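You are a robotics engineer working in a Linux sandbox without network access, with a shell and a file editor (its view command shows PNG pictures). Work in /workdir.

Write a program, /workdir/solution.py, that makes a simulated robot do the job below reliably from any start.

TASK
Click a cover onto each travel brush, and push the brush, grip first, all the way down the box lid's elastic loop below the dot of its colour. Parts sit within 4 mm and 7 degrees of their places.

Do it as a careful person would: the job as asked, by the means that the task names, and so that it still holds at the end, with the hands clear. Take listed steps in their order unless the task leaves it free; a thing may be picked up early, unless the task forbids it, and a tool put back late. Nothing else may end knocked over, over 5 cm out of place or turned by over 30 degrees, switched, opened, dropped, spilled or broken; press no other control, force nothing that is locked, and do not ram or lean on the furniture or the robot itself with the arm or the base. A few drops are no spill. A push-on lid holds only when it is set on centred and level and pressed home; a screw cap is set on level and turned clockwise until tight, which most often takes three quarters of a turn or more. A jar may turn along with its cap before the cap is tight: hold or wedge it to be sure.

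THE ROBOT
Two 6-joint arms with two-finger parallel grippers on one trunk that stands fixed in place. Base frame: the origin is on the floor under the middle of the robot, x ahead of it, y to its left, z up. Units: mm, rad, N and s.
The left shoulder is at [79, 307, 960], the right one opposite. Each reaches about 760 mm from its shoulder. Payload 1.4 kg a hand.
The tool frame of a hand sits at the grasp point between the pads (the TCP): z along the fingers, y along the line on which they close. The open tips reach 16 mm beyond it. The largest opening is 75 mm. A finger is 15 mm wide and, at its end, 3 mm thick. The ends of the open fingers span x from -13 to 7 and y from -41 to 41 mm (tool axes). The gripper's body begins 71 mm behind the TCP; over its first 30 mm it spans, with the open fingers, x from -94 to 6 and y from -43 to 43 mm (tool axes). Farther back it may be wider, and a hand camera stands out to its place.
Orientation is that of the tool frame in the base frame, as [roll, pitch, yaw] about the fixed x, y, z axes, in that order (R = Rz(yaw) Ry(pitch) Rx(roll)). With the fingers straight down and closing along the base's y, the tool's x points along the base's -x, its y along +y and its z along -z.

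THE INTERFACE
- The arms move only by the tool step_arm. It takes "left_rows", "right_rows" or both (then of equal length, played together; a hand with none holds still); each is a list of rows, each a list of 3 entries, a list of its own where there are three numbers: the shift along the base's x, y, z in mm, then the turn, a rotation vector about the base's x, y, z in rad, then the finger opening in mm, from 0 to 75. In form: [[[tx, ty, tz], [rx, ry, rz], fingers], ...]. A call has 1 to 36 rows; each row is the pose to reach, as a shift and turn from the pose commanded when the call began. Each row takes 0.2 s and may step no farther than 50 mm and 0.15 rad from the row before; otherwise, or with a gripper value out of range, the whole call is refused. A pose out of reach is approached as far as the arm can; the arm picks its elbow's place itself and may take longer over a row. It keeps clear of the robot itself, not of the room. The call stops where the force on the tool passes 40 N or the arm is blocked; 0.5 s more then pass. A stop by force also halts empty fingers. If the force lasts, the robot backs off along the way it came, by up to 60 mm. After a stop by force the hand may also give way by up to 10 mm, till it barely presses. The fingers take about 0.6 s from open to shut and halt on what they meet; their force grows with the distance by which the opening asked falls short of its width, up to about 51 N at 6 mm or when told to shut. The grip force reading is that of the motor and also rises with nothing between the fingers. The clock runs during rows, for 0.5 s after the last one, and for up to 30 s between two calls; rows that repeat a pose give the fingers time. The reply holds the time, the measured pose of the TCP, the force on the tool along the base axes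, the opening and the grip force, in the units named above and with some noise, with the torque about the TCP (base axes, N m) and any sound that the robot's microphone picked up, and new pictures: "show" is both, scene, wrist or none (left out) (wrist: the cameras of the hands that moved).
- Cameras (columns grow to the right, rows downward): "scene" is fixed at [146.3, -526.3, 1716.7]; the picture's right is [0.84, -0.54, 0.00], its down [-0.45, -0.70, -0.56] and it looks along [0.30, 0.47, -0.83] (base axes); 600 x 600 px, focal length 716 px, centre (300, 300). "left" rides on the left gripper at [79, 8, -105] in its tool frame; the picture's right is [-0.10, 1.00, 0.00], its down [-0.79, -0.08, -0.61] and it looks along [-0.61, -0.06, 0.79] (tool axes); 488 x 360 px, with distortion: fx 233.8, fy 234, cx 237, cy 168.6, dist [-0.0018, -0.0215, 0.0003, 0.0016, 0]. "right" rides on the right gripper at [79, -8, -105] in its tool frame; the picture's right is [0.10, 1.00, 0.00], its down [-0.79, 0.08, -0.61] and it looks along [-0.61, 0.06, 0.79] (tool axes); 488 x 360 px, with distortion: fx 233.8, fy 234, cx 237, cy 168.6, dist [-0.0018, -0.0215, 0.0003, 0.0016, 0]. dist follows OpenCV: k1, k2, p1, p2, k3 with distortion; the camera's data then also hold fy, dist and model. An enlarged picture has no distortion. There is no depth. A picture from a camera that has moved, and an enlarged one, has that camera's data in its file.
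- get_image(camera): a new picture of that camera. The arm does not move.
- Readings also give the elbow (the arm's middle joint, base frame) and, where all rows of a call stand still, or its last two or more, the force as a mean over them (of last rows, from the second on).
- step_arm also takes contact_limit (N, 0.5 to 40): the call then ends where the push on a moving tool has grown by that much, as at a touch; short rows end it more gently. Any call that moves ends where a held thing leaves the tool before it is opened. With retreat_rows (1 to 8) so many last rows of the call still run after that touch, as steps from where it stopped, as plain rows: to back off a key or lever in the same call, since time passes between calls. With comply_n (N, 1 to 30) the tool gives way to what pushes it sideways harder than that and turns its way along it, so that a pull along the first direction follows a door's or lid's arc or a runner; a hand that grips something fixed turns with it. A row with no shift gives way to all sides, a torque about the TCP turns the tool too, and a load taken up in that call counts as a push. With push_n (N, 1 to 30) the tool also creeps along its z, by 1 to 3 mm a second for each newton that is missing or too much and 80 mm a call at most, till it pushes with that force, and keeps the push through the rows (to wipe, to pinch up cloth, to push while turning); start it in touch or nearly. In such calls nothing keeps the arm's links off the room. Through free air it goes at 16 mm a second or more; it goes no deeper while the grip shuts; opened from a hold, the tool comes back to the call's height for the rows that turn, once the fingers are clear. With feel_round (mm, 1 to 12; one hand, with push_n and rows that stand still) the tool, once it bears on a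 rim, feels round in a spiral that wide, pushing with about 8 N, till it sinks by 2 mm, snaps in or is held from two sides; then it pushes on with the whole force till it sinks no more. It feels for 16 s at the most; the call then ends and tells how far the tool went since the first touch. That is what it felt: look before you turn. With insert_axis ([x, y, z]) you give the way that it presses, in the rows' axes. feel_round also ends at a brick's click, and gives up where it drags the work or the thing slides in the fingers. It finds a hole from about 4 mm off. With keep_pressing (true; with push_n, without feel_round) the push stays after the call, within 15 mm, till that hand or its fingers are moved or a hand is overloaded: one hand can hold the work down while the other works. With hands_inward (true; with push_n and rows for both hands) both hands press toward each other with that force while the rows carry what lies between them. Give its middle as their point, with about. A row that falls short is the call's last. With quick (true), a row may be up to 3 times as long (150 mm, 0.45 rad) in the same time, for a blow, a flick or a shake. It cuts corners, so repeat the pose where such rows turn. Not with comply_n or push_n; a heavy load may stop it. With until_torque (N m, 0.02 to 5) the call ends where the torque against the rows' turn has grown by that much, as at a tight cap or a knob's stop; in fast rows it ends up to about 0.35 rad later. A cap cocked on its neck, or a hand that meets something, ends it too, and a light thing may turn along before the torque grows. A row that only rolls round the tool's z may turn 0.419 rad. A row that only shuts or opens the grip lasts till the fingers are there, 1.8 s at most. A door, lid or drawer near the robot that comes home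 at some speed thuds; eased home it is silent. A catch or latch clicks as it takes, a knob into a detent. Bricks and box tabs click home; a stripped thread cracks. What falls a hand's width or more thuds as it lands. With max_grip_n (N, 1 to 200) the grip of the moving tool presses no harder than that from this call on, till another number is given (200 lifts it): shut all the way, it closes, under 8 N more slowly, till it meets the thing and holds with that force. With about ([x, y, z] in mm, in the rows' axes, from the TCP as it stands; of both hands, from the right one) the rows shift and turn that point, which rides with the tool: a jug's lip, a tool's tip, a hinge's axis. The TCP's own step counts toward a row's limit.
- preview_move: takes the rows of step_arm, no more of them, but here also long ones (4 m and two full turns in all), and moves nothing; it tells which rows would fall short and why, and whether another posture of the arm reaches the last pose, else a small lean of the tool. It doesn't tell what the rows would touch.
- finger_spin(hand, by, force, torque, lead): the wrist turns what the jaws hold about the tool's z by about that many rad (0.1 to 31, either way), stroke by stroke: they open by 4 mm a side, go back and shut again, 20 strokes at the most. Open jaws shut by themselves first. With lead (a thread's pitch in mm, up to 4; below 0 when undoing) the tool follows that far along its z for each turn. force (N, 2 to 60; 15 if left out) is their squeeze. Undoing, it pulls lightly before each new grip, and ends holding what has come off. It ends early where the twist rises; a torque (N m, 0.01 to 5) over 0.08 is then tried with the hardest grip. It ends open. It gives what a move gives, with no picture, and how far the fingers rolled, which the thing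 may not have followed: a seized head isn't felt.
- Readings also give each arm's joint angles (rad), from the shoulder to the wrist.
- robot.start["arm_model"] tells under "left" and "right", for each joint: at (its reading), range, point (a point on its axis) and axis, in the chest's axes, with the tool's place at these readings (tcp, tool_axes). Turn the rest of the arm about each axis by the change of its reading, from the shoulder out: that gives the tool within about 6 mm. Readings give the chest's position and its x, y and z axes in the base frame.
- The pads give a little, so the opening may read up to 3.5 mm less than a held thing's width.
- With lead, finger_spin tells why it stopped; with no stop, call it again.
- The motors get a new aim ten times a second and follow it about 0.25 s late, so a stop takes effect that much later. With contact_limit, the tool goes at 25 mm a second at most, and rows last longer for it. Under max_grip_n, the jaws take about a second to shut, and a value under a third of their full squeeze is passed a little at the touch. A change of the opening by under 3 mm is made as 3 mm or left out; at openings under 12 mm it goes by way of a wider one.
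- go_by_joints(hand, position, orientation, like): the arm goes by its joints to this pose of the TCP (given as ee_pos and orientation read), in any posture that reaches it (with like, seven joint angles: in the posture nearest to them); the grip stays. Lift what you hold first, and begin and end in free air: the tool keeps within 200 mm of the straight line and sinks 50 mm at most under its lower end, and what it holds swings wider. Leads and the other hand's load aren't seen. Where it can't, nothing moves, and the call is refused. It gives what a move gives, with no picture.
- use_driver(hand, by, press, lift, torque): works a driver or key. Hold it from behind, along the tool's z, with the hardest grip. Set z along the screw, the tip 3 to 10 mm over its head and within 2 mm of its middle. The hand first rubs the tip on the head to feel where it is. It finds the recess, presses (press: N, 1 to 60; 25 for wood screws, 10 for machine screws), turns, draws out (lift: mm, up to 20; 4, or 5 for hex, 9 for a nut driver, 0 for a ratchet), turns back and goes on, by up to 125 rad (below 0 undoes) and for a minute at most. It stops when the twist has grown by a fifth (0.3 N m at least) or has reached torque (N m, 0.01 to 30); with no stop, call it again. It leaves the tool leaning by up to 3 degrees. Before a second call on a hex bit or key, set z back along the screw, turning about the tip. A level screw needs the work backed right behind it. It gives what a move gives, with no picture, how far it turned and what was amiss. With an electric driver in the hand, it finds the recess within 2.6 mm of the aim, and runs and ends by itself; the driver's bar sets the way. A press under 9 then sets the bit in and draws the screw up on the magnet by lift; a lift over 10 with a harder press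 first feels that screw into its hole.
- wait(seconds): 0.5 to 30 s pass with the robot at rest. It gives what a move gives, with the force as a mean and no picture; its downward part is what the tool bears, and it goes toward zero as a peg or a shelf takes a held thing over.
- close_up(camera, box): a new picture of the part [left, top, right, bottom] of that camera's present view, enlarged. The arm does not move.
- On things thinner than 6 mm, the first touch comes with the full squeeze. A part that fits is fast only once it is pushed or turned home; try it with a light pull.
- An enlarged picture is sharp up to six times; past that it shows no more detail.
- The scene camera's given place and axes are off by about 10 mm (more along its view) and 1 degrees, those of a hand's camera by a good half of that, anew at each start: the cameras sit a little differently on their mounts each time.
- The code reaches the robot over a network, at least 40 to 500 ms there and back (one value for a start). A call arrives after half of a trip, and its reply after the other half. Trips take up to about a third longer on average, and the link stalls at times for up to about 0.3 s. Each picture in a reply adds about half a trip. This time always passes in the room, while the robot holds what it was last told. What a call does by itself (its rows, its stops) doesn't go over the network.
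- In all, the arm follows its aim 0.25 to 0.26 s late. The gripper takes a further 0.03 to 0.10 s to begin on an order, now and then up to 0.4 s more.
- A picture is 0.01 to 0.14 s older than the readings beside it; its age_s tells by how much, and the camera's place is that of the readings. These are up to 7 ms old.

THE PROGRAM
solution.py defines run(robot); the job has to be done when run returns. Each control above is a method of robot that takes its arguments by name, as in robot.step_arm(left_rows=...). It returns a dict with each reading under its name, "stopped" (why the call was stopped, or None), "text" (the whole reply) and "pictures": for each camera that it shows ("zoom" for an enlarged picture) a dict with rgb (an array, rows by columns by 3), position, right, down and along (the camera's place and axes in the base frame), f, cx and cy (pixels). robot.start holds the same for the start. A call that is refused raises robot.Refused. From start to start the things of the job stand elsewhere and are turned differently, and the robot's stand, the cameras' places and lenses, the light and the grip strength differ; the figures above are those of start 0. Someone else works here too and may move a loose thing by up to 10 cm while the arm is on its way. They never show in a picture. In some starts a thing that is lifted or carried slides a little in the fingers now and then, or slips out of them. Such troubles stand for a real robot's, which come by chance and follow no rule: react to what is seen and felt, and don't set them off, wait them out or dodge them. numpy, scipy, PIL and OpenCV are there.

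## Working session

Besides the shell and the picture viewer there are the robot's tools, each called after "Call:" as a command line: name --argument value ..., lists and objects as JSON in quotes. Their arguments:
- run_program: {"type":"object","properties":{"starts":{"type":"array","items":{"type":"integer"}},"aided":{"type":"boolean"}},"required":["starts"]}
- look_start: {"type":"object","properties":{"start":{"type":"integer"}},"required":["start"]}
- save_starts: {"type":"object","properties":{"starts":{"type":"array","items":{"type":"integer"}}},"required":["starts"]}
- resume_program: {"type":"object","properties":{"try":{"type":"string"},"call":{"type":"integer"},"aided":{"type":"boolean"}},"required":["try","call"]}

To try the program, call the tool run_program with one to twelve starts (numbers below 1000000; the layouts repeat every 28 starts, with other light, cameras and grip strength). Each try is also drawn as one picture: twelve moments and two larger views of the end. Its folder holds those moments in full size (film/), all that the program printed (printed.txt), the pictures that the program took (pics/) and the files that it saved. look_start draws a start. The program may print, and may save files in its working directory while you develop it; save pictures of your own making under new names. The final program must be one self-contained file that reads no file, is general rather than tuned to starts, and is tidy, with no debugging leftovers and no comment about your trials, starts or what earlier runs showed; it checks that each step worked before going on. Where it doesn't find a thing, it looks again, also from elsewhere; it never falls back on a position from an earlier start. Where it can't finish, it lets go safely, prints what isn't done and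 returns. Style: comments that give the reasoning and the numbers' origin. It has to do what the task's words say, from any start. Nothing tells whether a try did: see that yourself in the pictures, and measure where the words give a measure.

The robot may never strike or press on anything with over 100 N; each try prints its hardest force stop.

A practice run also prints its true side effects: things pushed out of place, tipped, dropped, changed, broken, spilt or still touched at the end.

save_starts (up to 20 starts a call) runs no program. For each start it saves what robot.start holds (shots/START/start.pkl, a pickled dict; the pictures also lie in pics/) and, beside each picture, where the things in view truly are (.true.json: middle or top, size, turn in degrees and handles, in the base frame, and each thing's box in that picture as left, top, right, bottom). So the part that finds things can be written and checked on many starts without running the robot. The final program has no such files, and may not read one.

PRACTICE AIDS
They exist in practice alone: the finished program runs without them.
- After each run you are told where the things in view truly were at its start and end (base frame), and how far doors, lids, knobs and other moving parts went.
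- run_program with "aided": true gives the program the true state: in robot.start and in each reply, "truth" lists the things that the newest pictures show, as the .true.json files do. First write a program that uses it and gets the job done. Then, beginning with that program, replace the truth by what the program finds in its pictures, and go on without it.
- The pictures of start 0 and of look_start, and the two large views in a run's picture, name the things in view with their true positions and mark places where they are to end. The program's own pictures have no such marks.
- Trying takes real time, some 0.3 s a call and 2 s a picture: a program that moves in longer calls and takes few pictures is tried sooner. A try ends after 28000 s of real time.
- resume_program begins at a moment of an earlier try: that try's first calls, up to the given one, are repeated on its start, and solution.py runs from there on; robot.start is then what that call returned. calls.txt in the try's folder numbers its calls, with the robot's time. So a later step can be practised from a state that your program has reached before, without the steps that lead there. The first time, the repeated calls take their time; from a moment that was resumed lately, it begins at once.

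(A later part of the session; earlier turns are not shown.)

```bash
cd /workdir && cat src/4_arm.py src/5_rig.py
```

```text
class Estimate:
    """One Kalman filter for all that is only roughly known: how each arm's readings err and
    where the things stand. Each sight of a thing from a hand improves both."""

    def __init__(self):
        self.x, self.cov, self.slices = np.zeros(0), np.zeros((0, 0)), {}

    def add(self, name, mean, deviation):
        n = len(self.x)
        self.slices[name] = slice(n, n + len(deviation))
        self.x = np.r_[self.x, np.zeros(len(deviation))]
        self.cov = np.pad(self.cov, (0, len(deviation)))
        self.reset(name, mean, deviation)

    def __getitem__(self, name):
        return self.x[self.slices[name]]

    def reset(self, name, mean, deviation):
        self.fade(name, 0.0, deviation)
        self.x[self.slices[name]] = mean

    def fade(self, name, keep, fresh):
        """Keep this share of a quantity and add a fresh, unknown part."""
        s = self.slices[name]
        self.x[s] *= keep
        self.cov[s] *= keep
        self.cov[:, s] *= keep
        self.cov[s, s] += np.diag(np.square(fresh))

    def slope(self, miss):
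        x, at, columns = self.x, miss(), []
        for step in np.eye(len(x)) * 1e-5:
            self.x = x + step
            columns.append((at - miss()) / 1e-5)
        self.x = x
        return at, np.array(columns).T

    def update(self, miss, noise, limit=np.inf):
        """miss() gives seen minus expected. A sight more surprising than limit is left out."""
        x0 = self.x.copy()
        for first in (True, False):
            r, H = self.slope(miss)
            r = r + H @ (self.x - x0)
            S = np.linalg.inv(H @ self.cov @ H.T + noise)
            if first:
                self.surprise = np.sqrt(r @ S @ r)
                if self.surprise > limit:
                    return False
            gain = self.cov @ H.T @ S
            self.x = x0 + gain @ r
        keep = np.eye(len(x0)) - gain @ H
        self.cov = keep @ self.cov @ keep.T + gain @ noise @ gain.T
        return True


class Arm:
    """One arm. Poses given to it and by it are true ones; q are the joint readings."""
    USED = [0, 1, 3, 4, 5, 6]
    STIFFNESS = np.array([80, 80, 80, 10, 10, 10.0]) * 1000
    WOBBLE = np.r_[[0.8] * 3, [0.004] * 3]
    PLAY = np.array([3.0, 1.2, 0.5, 0.0, 2.8, 1.0]) / 1000

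    def __init__(self, rig, hand):
        self.rig, self.hand, self.est = rig, hand, rig.est
        start = rig.robot.start
        model = start['arm_model'][hand]
        chest = np.round(np.array(start['chest position']) / 5) * 5
        self.zero, self.range, self.points, self.axes = (
            np.array(model[key])[self.USED] for key in ('at', 'range', 'point', 'axis'))
        self.points, self.axes = self.points + chest, unit(self.axes)
        self.tool = Pose(model['tcp'] + chest, Rotation.from_matrix(np.transpose(model['tool_axes'])).as_matrix())
        self.q = np.array(start[hand + '_joint angles'])[self.USED]
        self.read(start)
        self.command, self.opening, self.seen_from = self.motors, self.gap, self.reading
        self.extra = np.zeros((2, 6))
        self.load = self.seat = None  # the kind of part held, and its frame in the tool frame
        picture = start['pictures'][hand]
        axes = Rotation.from_matrix(np.c_[picture['right'], picture['down'], picture['along']]).as_matrix()
        self.mount = self.reading.inv() * Pose(picture['position'], axes)
        self.lens = picture['f'], np.array([picture['cx'], picture['cy']]), np.array(picture['rgb'].shape[1::-1])
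        self.est.add(hand + ' zero', 0, [0.035] * 5 + [0.05])
        self.est.add(hand + ' sag', [0.004, 0.017, 0.005], [0.004, 0.006, 0.005])
        self.est.add(hand + ' mount', 0, [0.005] * 3)
        self.est.add(hand + ' wobble', 0, self.WOBBLE)

    def chain(self, q):
        """The tool's pose and Jacobian at these joint angles."""
        R, t, points, axes = np.eye(3), np.zeros(3), [], []
        for angle, point, axis in zip(q - self.zero, self.points, self.axes):
            points.append(R @ point + t)
            axes.append(R @ axis)
            R = R @ rv(axis * angle)
            t = points[-1] - R @ point
        pose = Pose(t, R) * self.tool
        return pose, np.r_[np.cross(axes, pose.p - points).T, np.transpose(axes)]

    def angles(self, pose, q, margin=0.0):
        """Damped least squares from q; also gives what is missing (mm, 1 rad as 200 mm)."""
        w = np.array([1, 1, 1, 200, 200, 200.0])
        for _ in range(60):
            at, J = self.chain(q)
            miss, J = pose.minus(at) * w, J * w[:, None]
            step = np.linalg.solve(J.T @ J + 30 * np.eye(6), J.T @ miss)
            if norm(miss) < 0.01 or norm(step) < 1e-5:
                break
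            q = np.clip(q + step * min(1, 0.4 / abs(step).max()), self.range[:, 0] + margin, self.range[:, 1] - margin)
        return q, norm(miss)

    def bias(self, q):
        """True minus read angles: fixed offsets, and sag by the hand's lever (per 500 mm)."""
        levers = self.chain(q)[1][2, 1:4] / 500
        return self.est[self.hand + ' zero'] - np.r_[0, self.est[self.hand + ' sag'] * levers, 0, 0]

    def wobble(self):
        d = self.est[self.hand + ' wobble']
        return Pose(d[:3], rv(d[3:]))

    def pose(self, q=None):
        q = self.q if q is None else q
        return self.chain(q + self.bias(q))[0] * self.wobble()

    def camera(self, q=None):
        return self.pose(q) * self.mount.moved(np.r_[0, 0, 0, self.est[self.hand + ' mount']], TIP)

    def solve(self, pose, q=None, margin=0.06):
        """The readings at which the tool truly has this pose."""
        q = self.q if q is None else q
        true, miss = self.angles(pose * self.wobble().inv(), q + self.bias(q), margin)
        return true - self.bias(true - self.bias(true)), miss

    def read(self, reply):
        get = lambda key: np.array(reply[f'{self.hand}_{key}'], float)
        self.reading = Pose(get('ee_pos'), Rotation.from_euler('xyz', get('orientation')).as_matrix())
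        self.motors = self.angles(self.reading, get('joint angles')[self.USED])[0]
        self.drag(self.motors)
        self.gap, self.force, self.torque = float(get('finger_gap')), get('contact_force'), get('wrist_torque')

    def drag(self, motors):
        """The links follow their motors only once the play is taken up."""
        self.q = np.clip(self.q, motors - self.PLAY, motors + self.PLAY)

    def band(self, q):
        """How far each joint trails its command by friction."""
        radius = norm((self.chain(q)[0].p - self.points[0])[:2])
        return np.array([8, 0.052 * radius, 17, 23, 20, 15]) / 1000 + self.PLAY

    def lead(self, q, sign):
        return sign * (self.band(q) + np.where(sign > 0, self.extra[0], self.extra[1]))

    def strain(self, q, force, at=(0, 0, 0)):
        """By how much the command must lie beyond q to press with this force at a tool point."""
        pose, J = self.chain(q)
        return J.T @ np.r_[force, np.cross(pose.R @ np.array(at, float), force)] / self.STIFFNESS

    def send(self, commands, **options):
        """Play joint commands as rows, adding rows where a step would pass 50 mm or 0.15 rad."""
        path, last = [], self.command
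        for q in np.clip(commands, self.range[:, 0] + 0.005, self.range[:, 1] - 0.005):
            d = self.chain(q)[0].minus(self.chain(last)[0])
            n = int(np.ceil(max(0.1, norm(d[:3]) / 36, norm(d[3:]) / 0.11, abs(q - last).max() / 0.12)))
            path += [last + (q - last) * (i + 1) / n for i in range(n)]
            last = q
        for i in range(0, len(path), 36):
            begin = self.chain(self.command)[0]
            steps = [self.chain(q)[0].minus(begin) for q in path[i:i + 36]]
            rows = [[d[:3].tolist(), d[3:].tolist(), float(self.opening)] for d in steps]
            reply = self.rig.call('step_arm', **{self.hand + '_rows': rows}, **options)
            self.command = path[i:i + 36][-1]
            if reply['stopped']:
                self.resync()
                raise Trouble(f"{self.hand} arm stopped: {reply['stopped']}")
        return reply

    def resync(self):
        self.rig.call('wait', seconds=1.0)
        self.command = self.motors + self.chain(self.q)[1].T @ np.r_[self.force, 1000 * self.torque] / self.STIFFNESS

    def follow(self, path, **options):
        """Go through joint angles, each joint's command leading by its friction."""
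        commands, last, lead = [], self.q, self.command - self.q
        for q in path[:-1]:
            self.drag(np.where(abs(q - path[-1]) > 0.015, q, self.q))
        for q in path:
            moving = np.clip(abs(q - last) / 0.004, 0, 1)
            lead = lead * (1 - moving) + moving * self.lead(q, np.sign(q - last))
            commands.append(q + lead)
            last = q
        return self.send(commands + commands[-1:] * 2, **options)

    def line(self, goal, step=20.0, **options):
        """Go straight to a pose, by step mm a row."""
        begin, path = self.pose(), [self.q]
        d = goal.minus(begin)
        n = int(np.ceil(max(0.1, norm(d[:3]) / step, norm(d[3:]) / 0.08)))
        for i in range(n):
            q, miss = self.solve(begin.toward(goal, (i + 1) / n), path[-1])
            path.append(q)
        if miss > 3:
            raise Trouble(f'{self.hand} arm cannot reach')
        return self.follow(path[1:], **options)

    def swing(self, corners):
        """Go through these joint angles, easing in and out of each leg."""
        path, last = [], self.q
        for q in corners:
            n = int(np.ceil(abs(q - last).max() / 0.07)) + 2
            path += [last + (q - last) * s for s in (1 - np.cos(np.linspace(0, np.pi, n + 1)[1:])) / 2]
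            last = q
        return self.follow(path)

    def reaches(self, poses):
        return all(self.solve(pose, margin=0.14)[1] < 1 for pose in poses)

    def heading(self, point):
        d = point - self.points[0]
        return np.degrees(np.arctan2(d[1], d[0]))

    def part(self):
        """The frame of the part that the hand holds."""
        return self.pose() * self.seat

    def settle(self, goal, at=(0, 0, 0), mm=0.7, degrees=1.0, rounds=10):
        """Close in on a pose against friction."""
        goal, last = self.chain(self.solve(goal)[0])[0], np.zeros(6)
        w = np.r_[[1 / mm] * 3, [1 / rad(degrees)] * 3]
        for left in range(rounds, -1, -1):
            here, J = self.chain(self.q)
            miss = goal.minus(here, at) * w
            if max(norm(miss[:3]), norm(miss[3:])) < 1 or not left:
                return norm(miss[:3]) * mm
            J[:3] += np.cross(J[3:].T, here.R @ np.array(at, float)).T
            J *= w[:, None]
            jerk = (norm(J.T) * [0.001, 0.0025, 0.0025, 0.0015, 0.0015, 0.0015]) ** 2
            choices = []
            for bits in range(1, 64):
                on = (bits >> np.arange(6) & 1) > 0
                step = np.zeros(6)
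                step[on] = np.linalg.lstsq(J[:, on], miss, rcond=None)[0]
                choices.append((norm(J @ step - miss) ** 2 + (0.15 * jerk + 0.01) @ on, bits, step))
            step = min(choices)[2]
            sign, before = np.sign(step), self.q
            anew = self.q + step + self.lead(self.q, sign) - 0.003 * sign
            onward = self.command + sign * np.maximum(abs(step), 0.0015)
            self.send([np.where(sign == 0, (self.q + self.command) / 2, np.where(sign == last, onward, anew))] * 3)
            last = sign
            trailed = np.clip((self.command - self.q) * sign - self.band(self.q), -0.015, 0.015)
            for j in np.nonzero((self.q - before) * sign > 0.002)[0]:
                k = int(sign[j] < 0)
                self.extra[k, j] += 0.4 * (trailed[j] - self.extra[k, j])

    def grip(self, opening, **options):
        self.opening = opening
        return self.send([self.command] * 5, **options)

    def look(self, points=None, margin=20, mask=True):
        """An undistorted picture, enlarged to these points with a margin (mm) round them."""
        f, centre, size = self.lens
        corner, extent = np.zeros(2), size
        if points is not None:
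            q = self.camera().inv()(points).reshape(-1, 3)
            depth = np.maximum(q[:, 2:], 30)
            low, high = (np.clip(centre + pick(f * (q[:, :2] + m) / depth, 0), 0, size)
                         for pick, m in ((np.min, -margin), (np.max, margin)))
            extent = size * np.clip(((high - low) / size).max(), 1 / 6, 1)
            corner = np.clip((low + high - extent) / 2, 0, size - extent)
        reply = self.rig.call('close_up', camera=self.hand, box=np.r_[corner, corner + extent].tolist())
        view = View(reply['pictures']['zoom'], self.camera())
        view.q = self.q
        if mask:
            for body in hand_bodies(self.gap):
                view.hide(self.pose()(body))
            other = self.rig.left if self is self.rig.right else self.rig.right
            for body in hand_bodies(other.gap):
                if view.cam.inv()(other.pose()(body))[:, 2].min() > 20:
                    view.hide(other.pose()(body), 6)
        return view

    def calibrate(self):
        """Find where the camera truly sits, from the open fingertips in its picture."""
        model = lambda sketch: draw_fingers(sketch, self.gap)
        depths = [np.r_[self.mount.R[:, 2] * d, 0, 0, 0] for d in range(-20, 21, 5)]
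        tips = [np.array([[6, y, 13.2], [-15, y, 2]]) for y in (-self.gap / 2, self.gap / 2)]
        for groups, margin, span in (([np.concatenate(tips)], 25, 60), (tips, 8, 10)):
            views = [self.look(self.pose()(points), margin, mask=False) for points in groups]
            for view in views:
                view.cam = self.mount
            fit = locate(views, model, Pose(), TIP, [10] * 3 + [0.008] * 3, span, depths, 8)
            self.rig.note('fingers', views, model, fit)
            if fit.score < 0.6:
                return False
            self.mount = fit.pose.inv() * self.mount
        return True


class Rig:
    def __init__(self, robot):
        self.robot, self.est = robot, Estimate()
        self.left, self.right = Arm(self, 'left'), Arm(self, 'right')
        self.est.add('table', 740, [8.0])
        self.est.add('slope', rad(35), [0.03])
        for name in ('lid', 'stand', 'pegs'):
            self.est.add(name, 0, [50, 50, 0.3])
        self.holds = {'stand': ['brush'] * 4, 'pegs': ['cover'] * 4}

    def call(self, name, **arguments):
        reply = getattr(self.robot, name)(**arguments)
        if 'left_ee_pos' in reply:
            self.left.read(reply)
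            self.right.read(reply)
        return reply

    def note(self, *a):
        pass

    def frame(self, name):
        x, y, yaw = self.est[name]
        pose = Pose([x, y, self.est['table'][0]], rv(Z * yaw))
        return pose * Pose(HINGE * Z, rv(-Y * self.est['slope'][0])) if name == 'lid' else pose

    def model(self, name):
        if name == 'lid':
            return draw_lid
        return lambda sketch: (draw_stand if name == 'stand' else draw_pegs)(sketch, self.holds[name])

    def corners(self, name):
        spans = ((0, 219), (-88, 88), (0,)) if name == 'lid' else ((-35, 35), (-85, 85), (0, 100))
        return self.frame(name)([(x, y, z) for x in spans[0] for y in spans[1] for z in spans[2]])

    def sight(self, arm, name, wide=False, view=None):
        """Look at a thing from where the hand is and take the sight in."""
        about = np.array([90.0, 0, 0] if name == 'lid' else [0, 0, 35.0])
        view = view or arm.look(self.corners(name), 45 if wide else 12)
        if arm.load:
            view.hide(arm.part()([(x, y, h) for x in (-8, 8) for y in (-7, 7) for h in (-3, LENGTH[arm.load])]))
        pose = self.frame(name)
        ray = pose(about) - view.cam.p
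        scale = view.f / norm(ray)
        if wide:
            variants = [np.r_[ray * d, Z * rad(a)] for d in (-0.08, -0.04, 0, 0.04, 0.08) for a in range(-24, 25, 4)]
        else:
            variants = [np.r_[ray * d, Z * rad(a)] for d in (-0.03, 0, 0.03) for a in (-3, 0, 3)]
        fit = locate([view], self.model(name), pose, about, [40, 40, 40, 0.1, 0.1, 0.3],
                     min(120, (50 if wide else 20) * scale), variants, 8 if wide else 3)
        self.note(name, [view], self.model(name), fit)
        if fit.score < 0.55:
            return None
        far = arm.reading.minus(arm.seen_from)
        keep = np.exp(-(norm(far[:3]) + 200 * norm(far[3:])) / 100)
        self.est.fade(arm.hand + ' wobble', keep, arm.WOBBLE * np.sqrt(1.02 - keep ** 2))
        arm.seen_from = arm.reading
        self.est.fade(name, 1, [0.15, 0.15, 0.001])
        miss = lambda: fit.pose.minus(view.cam * arm.camera(view.q).inv() * self.frame(name), about)
        noise = fit.cov + np.diag([0.2] * 3 + [0.002] * 3) ** 2
        self.note('miss', miss())
        if not self.est.update(miss, noise, 6.0):
            self.est.reset(name, [*fit.pose.p[:2], np.arctan2(fit.pose.R[1, 0], fit.pose.R[0, 0])], [30, 30, 0.2])
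            if not self.est.update(miss, noise, 7.0):
                return None
        return fit

    def candidates(self, view, name):
        """Places and turns where the top view shows wood of the thing's colour and size."""
        cell, height = 4.0, HINGE if name == 'lid' else 20.0
        x, y = np.meshgrid(np.arange(100, 900, cell), np.arange(-600, 600, cell))
        uv = view.project(np.stack([x, y, 0 * x + self.est['table'][0] + height], -1))
        r, _, b = np.moveaxis(view.sample(view.rgb, uv).astype(float) + 4, -1, 0)
        seen, warmth = view.sees(uv), np.log(r / b)
        wood = seen * np.where(warmth > np.percentile(warmth[seen], 30) + 0.25, 1.0, -1.0)
        long, wide = (420, 176) if name == 'lid' else (70, 170)
        found = []
        for yaw in rad(np.arange(-48, 49, 6)):
            i, j = np.meshgrid(*[np.arange(-60, 61) * cell] * 2)
            u, v = i * np.cos(yaw) + j * np.sin(yaw), j * np.cos(yaw) - i * np.sin(yaw)
            out = np.maximum(abs(u) - long / 2, abs(v) - wide / 2)
            inside, ring = out < 0, (out > 6) & (out < 30)
            fill = cv2.filter2D(wood, -1, inside / inside.sum() - ring / ring.sum(), borderType=cv2.BORDER_CONSTANT)
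            for k in zip(*np.nonzero((fill == cv2.dilate(fill, np.ones((21, 21)))) & (fill > 0.3))):
                found.append((fill[k], x[k], y[k], yaw))
        best = []
        for _, *at in sorted(found, reverse=True):
            if all(norm(np.subtract(at, other)[:2]) > 70 for other in best):
                best.append(at)
        self.note('wood', wood, best)
        return best[:4]

    def search(self, arm, name):
        """From where the hand is, try each place that might be the thing."""
        for at in self.candidates(arm.look(), name):
            self.est.reset(name, at, [40, 40, 0.3])
            if self.sight(arm, name, wide=True):
                return True
        return False
```

```bash
cd /workdir && cat src/6_job.py
```

```text
def spread_in(R, deviations):
    """Covariance of a pose from six deviations along and about the axes R."""
    B = np.kron(np.eye(2), R)
    return B @ np.diag(np.square(deviations)) @ B.T


def slant(seat):
    """Angle in degrees between the fingers and a held part's lower end."""
    return np.degrees(np.arctan2(-seat.R[0, 2], -seat.R[2, 2]))


def seated(angle, height, at):
    """A part's frame in the tool frame: its point at this height lies at the tool point `at`."""
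    R = aimed(angle).T
    return Pose(at - R @ (height * Z), R)


def upright(point, yaw, axis=Z):
    """A part's frame at this point, with z along the axis and x as near the heading yaw as may be."""
    y = unit(np.cross(axis, rv(Z * rad(yaw)) @ X))
    return Pose(point, np.c_[np.cross(y, axis), y, axis])


def hue(view, points):
    r, g, b = np.median(view.sample(view.rgb, view.project(points)).astype(float), 0)
    return np.arctan2(np.sqrt(3) * (g - b), 2 * r - g - b)


class Job(Rig):
    PARK = {'left': Pose([260, 380, 1010], aimed(5, 10)), 'right': Pose([300, -320, 1010], aimed(5))}
    MEETING = Pose([330, -20, 985], rv(Z * rad(55)) @ rv(Y * rad(50))) * Pose(-58 * Z)

    def __init__(self, robot):
        super().__init__(robot)
        self.known, self.hues, self.looped = set(), [None] * 4, set()

    # ---- Moving among the things

    def clearance(self, arm, q):
        """The least height of the hand and its load above what stands under them."""
        points = [(0, y, 14) for y in (-20, 20)] + [(x, y, z) for y in (-35, 35) for x, z in ((-68, -33), (-94, -71), (6, -60))]
        points = np.r_[points, arm.mount.p + [[14, 0, 0], [0, 0, 14]]]
        if arm.load:
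            points = np.r_[points, arm.seat(np.outer([0, 0.3, 0.6, 1], Z) * LENGTH[arm.load])]
        points = arm.pose(q)(points)
        tops = np.zeros(len(points))
        for name, height in (('stand', 140), ('pegs', 100)):
            if name in self.known:
                x, y, _ = abs(self.frame(name).inv()(points)).T
                tops = np.maximum(tops, np.where((x < 28) & (y < 88), height, 35 * ((x < 50) & (y < 100))))
        if 'lid' in self.known:
            x, y, _ = ((points - self.frame('lid').p) @ rv(Z * self.est['lid'][2])).T
            tops = np.maximum(tops, ((abs(y) < 103) & (x > -235) & (x < 215)) * (HINGE + 0.7 * np.clip(x, 0, 180)))
        return (points[:, 2] - self.est['table'][0] - tops).min()

    def travel(self, arm, goal):
        """Go to a pose by the lowest of a few arches that passes over everything."""
        end, miss = arm.solve(goal)
        if miss > 3:
            raise Trouble(f'the {arm.hand} arm cannot reach')
        need = min(20, self.clearance(arm, arm.q) - 2, self.clearance(arm, end) - 2)
        here = arm.pose()
        for rise in range(0, 201, 25):
            level = min(here.p[2], goal.p[2]) + rise
            over = [arm.solve(pose + Z * (level - pose.p[2]), q)[0] for pose, q in ((here, arm.q), (goal, end)) if level > pose.p[2]]
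            corners = [arm.q, *over, end]
            if all(self.clearance(arm, a + (b - a) * s) >= need
                   for a, b in zip(corners, corners[1:]) for s in np.linspace(0, 1, 16)):
                break
        arm.swing(corners[1:])

    def park(self, arm):
        if norm(arm.pose().p - self.PARK[arm.hand].p) > 30:
            self.travel(arm, self.PARK[arm.hand])

    def regard(self, arm, point, distance, side=0, steepest=20):
        """Bring the hand's camera to where it sees a point well clear of the fingers, from as
        steeply above as the arm reaches."""
        yaw = arm.heading(point) + side
        for lean in range(steepest, 86, 5):
            R = aimed(lean - 20, yaw)
            goal = Pose(point - distance * aimed(lean, yaw)[:, 2] - R @ arm.mount.p, R)
            if arm.reaches([goal]) and self.clearance(arm, arm.solve(goal)[0]) > 15:
                return self.travel(arm, goal)
        raise Trouble(f'the {arm.hand} hand cannot get a view')

    def hover(self, arm, x, y):
        """Bring the hand high over a spot, as steep as the wrist allows."""
        poses = [Pose([x, y, 1005], aimed(tilt)) for tilt in range(0, 31, 5)]
        self.travel(arm, next((pose for pose in poses if arm.reaches([pose])), poses[-1]))

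    # ---- Looking

    def find(self, name):
        """Search for a thing from above, from several places if need be."""
        self.known.discard(name)
        arm = self.left if name == 'stand' else self.right
        y = {'stand': 190, 'pegs': -280, 'lid': -50}[name]
        for dx, dy in ((0, 0), (-70, -70), (70, 0), (-30, 90), (0, -130)):
            arm.opening = arm.opening if arm.load else 75
            self.hover(arm, 300 + dx, y + dy)
            if self.search(arm, name):
                self.known.add(name)
                return
        raise Trouble(f'the {name} was not found')

    def check(self, arm, name):
        """Look at a thing again before the hand comes closer: it may have been moved."""
        before = self.corners(name)
        fit = self.sight(arm, name) or self.sight(arm, name, wide=True)
        if not fit:
            self.known.discard(name)
        if not fit or norm(self.corners(name) - before).max() > 30:
            raise Trouble(f'the {name} is not where it was')
        return fit

    def measure(self, arm, kind, pose, height, deviations, low=0.0, axes=None):
        """Fit a part that should be near this pose; deviations hold for its point at this height."""
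        view = arm.look(pose(np.outer([low, LENGTH[kind]], Z)), 10 + 2 * max(deviations[:3]))
        if arm.load and axes is None:
            view.hide(arm.part()([(x, y, h) for x in (-7, 7) for y in (-7, 7) for h in (-1, LENGTH[arm.load])]))
        model = lambda sketch: draw_part(sketch, kind, low)
        turns = [np.r_[0, 0, 0, pose.R[:, 1] * deviations[4] * s] for s in (-1, 0, 1)]
        span = min(100, 3 * max(deviations[:3]) * view.f / norm(pose(height * Z) - view.cam.p))
        fit = locate([view], model, pose, height * Z, spread_in(pose.R, deviations), span, turns)
        self.note(kind, [view], model, fit, 'moved', fit.pose.minus(pose, height * Z) @ np.kron(np.eye(2), pose.R) * [1, 1, 1, 57, 57, 57])
        fit.view = view
        return fit

    def check_load(self, arm):
        """See how the part lies in the fingers now; the pads leave it free only in their plane."""
        if arm.gap < 7:
            raise Trouble(f'the {arm.hand} hand is empty')
        height = arm.seat.inv()([0, 0, 5])[2]
        for deviations in ([1.5, 0.4, 3, 0.01, 0.03, 0.001], [5, 0.5, 9, 0.015, 0.15, 0.001]):
            fit = self.measure(arm, arm.load, arm.part(), height, deviations, axes=True)
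            if fit.score > 0.55:
                seat = arm.pose().inv() * fit.pose
                arm.seat = Pose(seat.p, aimed(slant(seat)).T)
                self.note('seat', arm.seat(height * Z), slant(seat).round(1))
                return fit
        raise Trouble(f'the part in the {arm.hand} hand was not seen')

    # ---- The steps

    def slot(self, name, k, height):
        return self.frame(name)(place(k) + height * Z)

    def take_top(self, arm, name, k, angle, yaw):
        """Grip the cover that stands at place k by its top."""
        foot, kind, low = (PEG_FOOT, 'cover', 0) if name == 'pegs' else (STAND_FOOT + 1, 'covered', STAND_TOP - STAND_FOOT)
        seat = seated(angle, LENGTH[kind] - 20, np.array([-1, 0, 4.0]))
        goal = lambda: upright(self.slot(name, k, foot), yaw) * seat.inv()
        arm.opening = 28
        self.travel(arm, goal() * Pose([20, 0, -60]) + 30 * Z)
        self.check(arm, name)
        arm.line(goal() * Pose([0, 0, -32]))
        self.check(arm, name)
        fit = self.measure(arm, kind, goal() * seat, 0, [0.7, 0.7, 2, 0.02, 0.02, 0.001], low)
        if fit.share('cover')[0] < 0.5:
            raise Trouble('no cover stands there')
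        part = upright(fit.pose.p, yaw, fit.pose.R[:, 2])
        arm.line(part * seat.inv(), 8)
        arm.settle(part * seat.inv(), mm=1.0)
        arm.grip(0)
        if arm.gap < 7:
            raise Trouble('the grip missed')
        arm.load, arm.seat = 'cover', seat * Pose((LENGTH[kind] - COVER) * Z)

    def lift(self, arm, begin, free, height):
        """Draw a part straight up: slowly till it is free, as the light blocks follow any pull aside."""
        for dz in range(10, free + 10, 10):
            arm.line(begin + dz * Z, 2.5)
        arm.line(begin + height * Z, 10)

    def over_brush(self, k, height, yaw, seat):
        return upright(self.slot('stand', k, height), yaw) * seat.inv()

    def within_reach(self, arm, k, seat, spare=0):
        yaw = arm.heading(self.slot('stand', k, 0))
        return arm.reaches([self.over_brush(k, h, yaw, seat) + spare * rv(Z * rad(yaw)) @ X for h in (58, 125)])

    def brushes(self):
        """The bare brushes in the stand, the farthest from the right arm first."""
        far = lambda k: -norm(self.slot('stand', k, 0) - self.right.points[0])
        return sorted((k for k in range(4) if self.holds['stand'][k] == 'brush'), key=far)

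    def fetch_cover(self):
        arm = self.right
        k = max(k for k in range(4) if self.holds['pegs'][k])
        row = np.degrees(self.est['pegs'][2])
        yaw = np.clip(arm.heading(self.slot('pegs', k, 0)), row - 12, row + 12)
        seats = {angle: seated(angle, COVER - 20, np.array([-1, 0, 4.0])) for angle in (40, 35, 45, 30, 50, 55, 60)}
        angles = [a for a, seat in seats.items() if arm.reaches(
            [upright(self.slot('pegs', k, PEG_FOOT), yaw) * seat.inv() * Pose([0, 0, -back]) for back in (0, 60)])]
        plans = [a for spare in (25, 0) for j in self.brushes() for a in angles if self.within_reach(arm, j, seats[a], spare)]
        if not plans:
            raise Trouble('no brush is within reach of the right arm')
        self.take_top(arm, 'pegs', k, plans[0], yaw)
        self.holds['pegs'][k] = None
        self.lift(arm, arm.pose(), 26, 110)
        self.check_load(arm)

    def set_cover(self, arm):
        """Lower the held cover over the farthest bare brush that this arm reaches."""
        k = next((k for spare in (15, 0) for k in self.brushes() if self.within_reach(arm, k, arm.seat, spare)), None)
        if k is None:
            raise Trouble(f'no brush is within reach of the {arm.hand} arm')
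        yaw = arm.heading(self.slot('stand', k, 0))
        back = -rv(Z * rad(yaw)) @ X
        self.travel(arm, self.over_brush(k, 135, yaw, arm.seat) + back * (10 + 1.6 * slant(arm.seat)))
        self.check(arm, 'stand')
        self.check_load(arm)
        arm.line(self.over_brush(k, 122, yaw, arm.seat) + back * 15, 12)
        self.check_load(arm)
        fit = self.measure(arm, 'brush', upright(self.slot('stand', k, STAND_FOOT), yaw), 80, [1.5, 1.5, 2, 0.015, 0.015, 0.001], 22)
        if fit.score < 0.3:
            raise Trouble('the brush was not seen')
        goal = lambda h: upright(fit.pose([0, 0, h - STAND_FOOT]), yaw) * arm.seat.inv()
        arm.line(goal(116), 6)
        arm.settle(goal(116), arm.seat.p)
        for h in (100, 88, 76, 64):
            arm.line(goal(h), 3)
            arm.settle(goal(h), arm.seat.p, 1.2, 1.5, 2)
            self.note('down', h, arm.part().p - goal(h)(arm.seat.p), arm.force)
            if arm.force[2] > 8 or arm.part().p[2] > goal(h + 5)(arm.seat.p)[2]:
                arm.line(goal(135), 5)
                raise Trouble('the cover did not go over the brush')
        self.holds['stand'][k] = 'covered'
        if arm is self.left:
            arm.line(goal(58), 2)
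            return self.click(k)
        arm.load = None
        arm.grip(28)
        arm.line(arm.pose() * Pose([0, 0, -45]), 10)
        self.park(arm)

    def take_cover(self):
        """The left hand takes the cover that rests on a brush, to click it there or to pass it on."""
        arm, k = self.left, self.holds['stand'].index('covered')
        yaw = arm.heading(self.slot('stand', k, 0))
        reach = lambda a: all(self.within_reach(arm, j, seated(a, COVER - 20, 4 * Z), 25) for j in [k] + self.brushes())
        self.take_top(arm, 'stand', k, next((a for a in (20, 25, 30, 35) if reach(a)), 40), yaw)
        self.holds['stand'][k] = 'brush'
        if self.brushes()[0] == k:
            return self.click(k)
        self.lift(arm, arm.pose(), 30, 70)
        self.identify(arm, k)

    def click(self, k):
        """Press the gripped cover home, harder step by step, then lift it with its brush."""
        arm = self.left
        rest, begin = arm.q, arm.pose()
        for force in (8, 14, 19, 24, 28, 32):
            q = arm.solve(begin + Z * (arm.pose().p[2] - begin.p[2] - 1))[0]
            reply = arm.send([q + arm.strain(q, -force * Z)] * 4)
            self.note('press', force, arm.force, arm.pose().p - begin.p)
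            if 'snap' in reply['text']:
                break
        arm.send([arm.command + (rest - arm.command) * s for s in (0.3, 0.6, 0.8, 1, 1)])
        self.holds['stand'][k] = 'brush'
        self.lift(arm, begin, 26, 120)
        self.identify(arm, k)

    def identify(self, arm, k):
        """Did the brush come up with the cover? Only a cover that has clicked lifts it."""
        seat = arm.seat * Pose(-GRIP * Z)
        fit = self.measure(arm, 'covered', arm.pose() * seat, 100, [2, 0.4, 5, 0.01, 0.05, 0.001], axes=True)
        if arm.gap > 7 and fit.share('grip')[0] > 0.55:
            arm.load, arm.seat, self.holds['stand'][k] = 'covered', seat, None
        self.check_load(arm)

    def at_loop(self, k, u, n, seat):
        """The tool pose that lays the brush along the lid, its butt u from the hinge, n off its face."""
        return self.frame('lid') * Pose(place(k, LOOP_PITCH) + [u, 0, n], rv(Y * np.pi / 2)) * seat.inv()

    def loop_for(self, fit):
        """The loop under the dot whose hue is nearest to the grip's."""
        own = hue(fit.view, fit.pose(np.outer(np.arange(10, 40), Z)))
        k = int(np.argmax(np.cos(np.array(self.hues) - own)))
        self.note('hue', np.degrees(own), np.degrees(self.hues), k)
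        return k

    def hand_over(self):
        left, right = self.left, self.right
        self.travel(left, self.MEETING * Pose(R=rv(Z * rad(-80))) * left.seat.inv())
        k = self.loop_for(self.check_load(left))
        seats = [seated(angle, 58, 9.0 * Z) for angle in range(90, 121, 4)]
        seat = next((s for s in seats if right.reaches([self.at_loop(k, u, n, s) for u, n in ((0, -7), (58, -7), (60, 25))])), None)
        if seat is None:
            raise Trouble('the loop is out of reach')
        facing = lambda pose: upright(pose.p, 55, pose.R[:, 2])
        part, right.opening = facing(left.part()), 28
        self.travel(right, part * seat.inv() * Pose([0, 0, -90]))
        for back in (30, 0):
            fit = self.measure(right, 'covered', part, 58, [2.5, 2.5, 4, 0.025, 0.025, 0.001])
            if fit.score < 0.5:
                raise Trouble('the brush in the left hand was not seen')
            part = facing(fit.pose)
            right.line(part * seat.inv() * Pose([0, 0, -back]), 10)
        for _ in range(2):
            right.settle(part * seat.inv(), TIP, 0.8, 1.5)
            fit = self.measure(right, 'covered', part, 58, [1.5, 1.5, 4, 0.015, 0.015, 0.001])
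            miss, part = norm(fit.pose(58 * Z) - part(58 * Z)), facing(fit.pose)
            if miss < 1.2:
                break
        right.grip(0)
        if right.gap < 7:
            right.grip(28)
            right.line(right.pose() * Pose([0, 0, -60]), 10)
            raise Trouble('the right hand missed the brush')
        seen = right.pose().inv() * part
        right.load, right.seat, left.load = 'covered', Pose(seen.p * [1, 0, 1], aimed(slant(seen)).T), None
        left.grip(34)
        left.line(left.pose() + 50 * part.R[:, 2], 12)
        self.park(left)

    def push_in(self):
        arm = self.right
        k = self.loop_for(self.check_load(arm))
        goal = lambda u, n: self.at_loop(k, u, n, arm.seat)
        butt = lambda: self.frame('lid').inv()(arm.part().p) - place(k, LOOP_PITCH)
        self.travel(arm, goal(40, 75))
        self.check(arm, 'lid')
        arm.line(goal(50, 20), 12)
        self.check_load(arm)
        self.check(arm, 'lid')
        tips = arm.seat.inv()([[6, 0, 15], [-5, 0, 15]])[:, 0].max()
        level = FLOOR + max(RADIUS + 0.8, tips + 0.3)
        arm.line(goal(48, level + 3), 4)
        arm.settle(goal(47, level + 1), arm.seat.p, 1.0)
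        self.check_load(arm)
        self.check(arm, 'lid')
        arm.settle(goal(46, level), arm.seat.p, 0.8, rounds=5)
        self.note('mouth', butt(), level, arm.force)
        ahead = 0.0
        for u in (36, 28, 18, WALL, WALL - 3, WALL - 6):
            arm.line(goal(u - ahead, level), 2)
            self.note('push', u, butt(), arm.force @ self.frame('lid').R)
            ahead = np.clip(ahead + butt()[0] - max(u, WALL), 0, 8)
        arm.send([arm.q] * 3)
        part, arm.load = arm.part(), None
        arm.grip(24)
        arm.line(arm.pose() + self.frame('lid').R @ [-10, 0, 55], 6)
        self.looped.add(k)
        self.check(arm, 'lid')
        fit = self.measure(arm, 'covered', part, 30, [0.7, 1.5, 5, 0.04, 0.01, 0.001])
        rod = self.frame('lid').inv() * fit.pose
        self.note('RESULT', k, rod.p - place(k, LOOP_PITCH), np.degrees(rod.R[1:, 2]))

    def prepare(self):
        for arm, y in ((self.left, 190), (self.right, -280)):
            arm.opening = 75
            for dx, dy in ((0, 0), (60, 40), (-50, -40)):
                self.hover(arm, 300 + dx, y + dy)
                if arm.calibrate():
                    break
            else:
                raise Trouble('the fingertips were not seen')

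    def read_dots(self):
        arm = self.right
        dots = lambda: self.frame('lid')([place(k, LOOP_PITCH) + [DOT, 0, FLOOR] for k in range(4)])
        disc = np.array([(x, y, 0) for x in (-2, 0, 2) for y in (-2, 0, 2)])
        for side in (0, -15, 15):
            self.regard(arm, self.frame('lid')([130, 0, 0]), 300, side)
            self.check(arm, 'lid')
            view = arm.look(dots())
            for k, dot in enumerate(dots()):
                spot = dot + disc @ self.frame('lid').R.T
                if view.sees(view.project(spot)).all():
                    self.hues[k] = hue(view, spot)
            if None not in self.hues:
                return
        raise Trouble('the dots were not seen')

    def step(self):
        """Do the next thing that the state of the work calls for; False when nothing is left."""
        left, right = self.left, self.right
        for name in ('stand', 'pegs', 'lid'):
            if name not in self.known:
                self.park(right if name == 'stand' else left)
                self.find(name)
        if None in self.hues:
            self.read_dots()
        elif right.load:
            self.park(left)
            self.set_cover(right) if right.load == 'cover' else self.push_in()
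        elif left.load:
            self.set_cover(left) if left.load == 'cover' else self.hand_over()
        elif 'covered' in self.holds['stand']:
            self.park(right)
            self.take_cover()
        elif self.brushes():
            self.fetch_cover()
        else:
            return False
        return True
```

```bash
cd /workdir && cat dev/debug.py dev/e4.py dev/e5.py dev/offline.py dev/res.py dev/odd.py dev/mont.py; ls runs shots | head -80
```

```text
import pickle, time
np.set_printoptions(precision=2, suppress=True, linewidth=200)
_log = open('log.txt', 'w'); say = print
def print(*a):
    say(*a, file=_log, flush=True)
def overlay(view, model, pose, scale=1.5):
    im = cv2.resize(view.rgb, None, fx=scale, fy=scale, interpolation=cv2.INTER_CUBIC).copy()
    fr = cv2.resize(view.free, im.shape[1::-1], interpolation=cv2.INTER_NEAREST)
    cv2.drawContours(im, cv2.findContours(fr, cv2.RETR_LIST, cv2.CHAIN_APPROX_NONE)[0], -1, (0, 160, 255), 1)
    if model is not None:
        P, uv, n, tag = trace(view, model, pose)
        if len(P):
            d, g = seek(view, uv, n, 2)
            for p, dd, gg in zip(uv, d, g):
                cv2.circle(im, tuple(((p + .5) * scale * 8 - 4).astype(int)), 9, (0, 255, 0) if abs(dd) < 1.2 and gg > .04 else (255, 0, 255), -1, cv2.LINE_AA, 3)
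    return im
class DebugRig(Job):
    hist = []; sights = []
    count = 0; calls = 0; last = None; truth = None; quiet = False
    def call(self, name, **k):
        self.calls += 1
        r = Rig.call(self, name, **k)
        if 'left_ee_pos' in r: self.last = r; self.hist.append((self.calls, name, *[(a.motors, a.command, a.force, a.torque, a.gap) for a in (self.left, self.right)]))
        if r.get('truth'): self.truth = r['truth']
        for s in r['text'].split('\n'):
            if any(w in s.lower() for w in ('click', 'sound', 'thud', 'short', 'stopp', 'slid', 'slip', 'heard')): print('   TEXT', self.calls, s[:300])
        return r
    def save(self, name, im):
        self.count += 1
        cv2.imwrite(f'{self.count:03d}_{name}.jpg', np.ascontiguousarray(im[..., ::-1]), [1, 90])
    def note(self, name, *a):
        if name == 'miss': print('      miss', a[0][:3], np.degrees(a[0][3:])); return
        if name == 'wood': self.save(name, np.dstack([(a[0] * 120 + 128).astype(np.uint8)] * 3)); print('   wood', np.array(a[1])[:4].round(2).tolist()); return
        if isinstance(a[0], list) and a[0] and isinstance(a[0][0], View):
            views, model, fit = a[:3]
            self.save(name, np.hstack([overlay(v, model, fit.pose) for v in views]))
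            if fit.score < 0.6 or self.count < 40: pickle.dump(([(dict(rgb=v.rgb, f=v.f, cx=v.centre[0] + .5, cy=v.centre[1] + .5), v.cam.p, v.cam.R, v.free, getattr(v, 'q', None)) for v in views], fit.pose.p, fit.pose.R, fit.cov, fit.score), open(f'{self.count:03d}_{name}.pkl', 'wb'))
            print(f'   [{self.count:03d} c{self.calls}] {name} score {fit.score:.2f} n {len(fit.hits)} at', fit.pose.p, 'sd', np.sqrt(np.diag(fit.cov))[:3], *a[3:]); return
        print('  ', f'c{self.calls}', name, *a)
    def sight(self, arm, name, wide=False, view=None):
        cam = arm.camera(); mount = arm.mount; fit = Job.sight(self, arm, name, wide, view)
        if fit: 
            rel = cam.inv() * fit.pose; B = np.kron(np.eye(2), cam.R.T)
            self.sights.append((self.calls, arm.hand, name, arm.motors, rel.p, rel.R, B @ fit.cov @ B.T, fit.score, mount.p, mount.R))
        return fit
    def snap(self, arm, name, points=None, margin=20):
        self.save(name, overlay(arm.look(points, margin), None, None))
    def scene(self, name, P, size=200):
        c = self.robot.start['pictures']['scene']; d = np.array(P) - c['position']; z = d @ c['along']
        u = c['cx'] + c['f'] * (d @ c['right']) / z; v = c['cy'] + c['f'] * (d @ c['down']) / z; h = size / 2 * c['f'] / z
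        u = np.clip(u, h, 600 - h); v = np.clip(v, h, 600 - h)
        self.save(name, self.call('close_up', camera='scene', box=[float(x) for x in (u - h, v - h, u + h, v + h)])['pictures']['zoom']['rgb'])
    def tell(self, *words):
        self.call('get_image', camera='scene')
        for t in self.truth or []:
            if any(w in t['name'] for w in words): print('      TRUE', t['name'], t.get('centre'), 'tilt', t.get('tilt'), 'yaw', t.get('yaw'), t.get('foot_top_z'), t.get('now', ''))
    def state(self):
        for k in self.est.slices:
            s = self.est.slices[k]; m = 1000 if 'zero' in k or 'sag' in k or 'mount' in k else 1
            print('   ', k, self.est[k] * m, '+-', np.sqrt(np.diag(self.est.cov))[s] * m)
def finish(g):
    pickle.dump((g.hist, g.sights, {k: v for k, v in g.robot.start.items()}), open('hist.pkl', 'wb'))

for _n in ('fetch_cover', 'set_cover', 'take_cover', 'click', 'hand_over', 'push_in', 'read_dots', 'find'):
    def _wrap(f, n):
        def w(self, *a, **k):
            print(f'== {n} c{self.calls} t{self.last["clock"] if self.last else 0}', *[getattr(x, 'hand', x) for x in a], self.holds); return f(self, *a, **k)
        return w
    setattr(DebugRig, _n, _wrap(getattr(Job, _n), _n))
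def run(robot):
    g = DebugRig(robot)
    try:
        g.prepare(); n = 0
        while True:
            try:
                if not g.step(): break
            except Trouble as why:
                print('TROUBLE', why, g.calls); say('TROUBLE', why, g.calls); n += 1
                g.scene('trouble', [400, 0, 800], 700); g.snap(g.left, 'L'); g.snap(g.right, 'R'); g.tell('')
                if n > 3 or 'not where' not in str(why): break
        g.park(g.right); g.state()
    finally:
        finish(g)
def run(robot):
    g = DebugRig(robot); R = g.right
    g.prepare()
    for name in ('stand','pegs','lid'):
        g.park(R if name == 'stand' else g.left); g.find(name)
    def wiggle(tag):
        out=[]
        for s in (1,-1):
            R.send([R.command + s*np.array([.05,.08,.08,.08,.08,.08])*k for k in (.3,.6,1,1,1)]); out.append(R.command-R.motors)
        say(tag,'centre',(500*(out[0]+out[1])).round(1),'band',(500*(out[0]-out[1])).round(1))
    g.hover(R,300,-280); wiggle('before')
    r=robot.preview_move(right_rows=[[[0,0,0],[0,0,0],75]]); say(r['text'][:300])
    r=g.call('step_arm',right_rows=[[[0,10*k,-4*k],[0,0,0.02*k],75] for k in range(1,6)])
    q=R.motors; p=R.reading; j=list(r['right_joint angles']); t=r['clock']
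    r=g.call('go_by_joints',hand='right',position=p.p.tolist(),orientation=Rotation.from_matrix(p.R).as_euler('xyz').tolist(),like=j)
    say(r['text'][:200].replace('\n','|'), r['clock']-t, 'moved', 1000*(R.motors-q)); R.command=q; wiggle('after')
    for spot in ([330,-300,900],[400,-130,930],[380,-10,900],[470,-330,880]):
        g.fetch_cover(); g.travel(R,Pose(spot,aimed(30,10))); R.load=None; R.grip(30); g.park(R); g.call('wait',seconds=3)
    g.travel(R,Pose([280,-420,1005],aimed(10)))
    g.scene('drop',[400,-150,780],700); g.hover(R,280,-200); R.grip(75); g.snap(R,'R'); g.travel(R,Pose([280,-420,1005],aimed(10)))
import glob,pickle,json,sys
src=''.join(open(f).read() for f in sorted(glob.glob('/workdir/src/[1-8]*.py')))
exec(src)
np.set_printoptions(precision=2,suppress=True,linewidth=200)
class Fake:
    def __init__(s,i): s.start=pickle.load(open(f'/workdir/shots/{i}/start.pkl','rb'))
def layout(i):
    T={}
    for c in ('scene','left','right'):
        t=json.load(open(f'/workdir/shots/{i}/pics/000_{c}.true.json'))
        for x in (t if isinstance(t,list) else t['things']): T[x['name']]=x
    return T
def rig(i):
    g=Rig(Fake(i)); T=layout(i)
    if 'walnut sketch box' in T: c=T['walnut sketch box']['centre']; g.est.reset('lid',[c[0]+110,c[1],0],[1,1,1])
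    for n,k in (('stand','drilled brush stand'),('pegs','cover peg block')):
        if k in T: t=T[k]; g.est.reset(n,[*t['centre'][:2],rad(t['yaw']+90)],[1,1,1])
    return g
import sys,glob,re
for d in sorted(glob.glob(f'/workdir/runs/{sys.argv[1]}*')):
    print(d.split('/')[-1])
    for l in open(d+'/log.txt'):
        if any(w in l for w in ('RESULT','TROUBLE','Error')) or ('TEXT' in l and 'heard: snap' not in l): print('  ',l.strip()[:200])
import sys,glob,re,numpy as np
for d in sorted(glob.glob(f'/workdir/runs/{sys.argv[1]}*')):
    print(d.split('/')[-1]); step=''
    for l in open(d+'/log.txt'):
        if l.startswith('=='): step=' '.join(l.split()[1:3])
        m=re.search(r'\] (cover|covered) score (\S+).*moved \[(.*)\]',l)
        if m:
            v=np.array(m[3].split(),float)
            if abs(v[:3]).max()>(5.5 if 'hand' in step else 3.2) or abs(v[3:]).max()>2.5: print('   ',step,l.split(']')[0].strip(),m[1],m[2],v)
        m=re.search(r'miss \[(.*?)\] \[(.*?)\]',l)
        if m and 'find' not in step:
            v=np.array(m[1].split(),float)
            if abs(v).max()>7: print('   ',step,'miss',v)
import sys,glob
from PIL import Image,ImageDraw
# mont.py out cols cell files...
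out,cols,cell=sys.argv[1],int(sys.argv[2]),int(sys.argv[3]); fs=sys.argv[4:]
ims=[Image.open(f).convert('RGB') for f in fs]
ims=[i.resize((cell,int(i.height*cell/i.width)),Image.LANCZOS) for i in ims]
rows=[ims[i:i+cols] for i in range(0,len(ims),cols)]
H=sum(max(i.height for i in r) for r in rows)
W=Image.new('RGB',(cols*cell,H)); y=0;k=0
for r in rows:
    for j,i in enumerate(r):
        W.paste(i,(j*cell,y)); ImageDraw.Draw(W).text((j*cell+3,y+3),'/'.join(fs[k].split('/')[-2:])[:-4],fill=(255,255,0)); k+=1
    y+=max(i.height for i in r)
W.save(out)
runs:
003_start0
004_start0
005_start0
005_start12
006_start0
007_start0
008_start0
008_start22
008_start24
009_start0
010_start0
010_start11
011_start0
012_start0
013_start0
013_start26
014_start0
014_start26
015_start0
015_start26
016_start10
016_start11
016_start2
016_start26
016_start27
016_start5
016_start6
016_start7
017_start0

shots:
0
1
10
11
12
13
14
15
16
17
18
19
2
20
21
22
23
24
25
26
27
3
4
5
6
7
8
9
```

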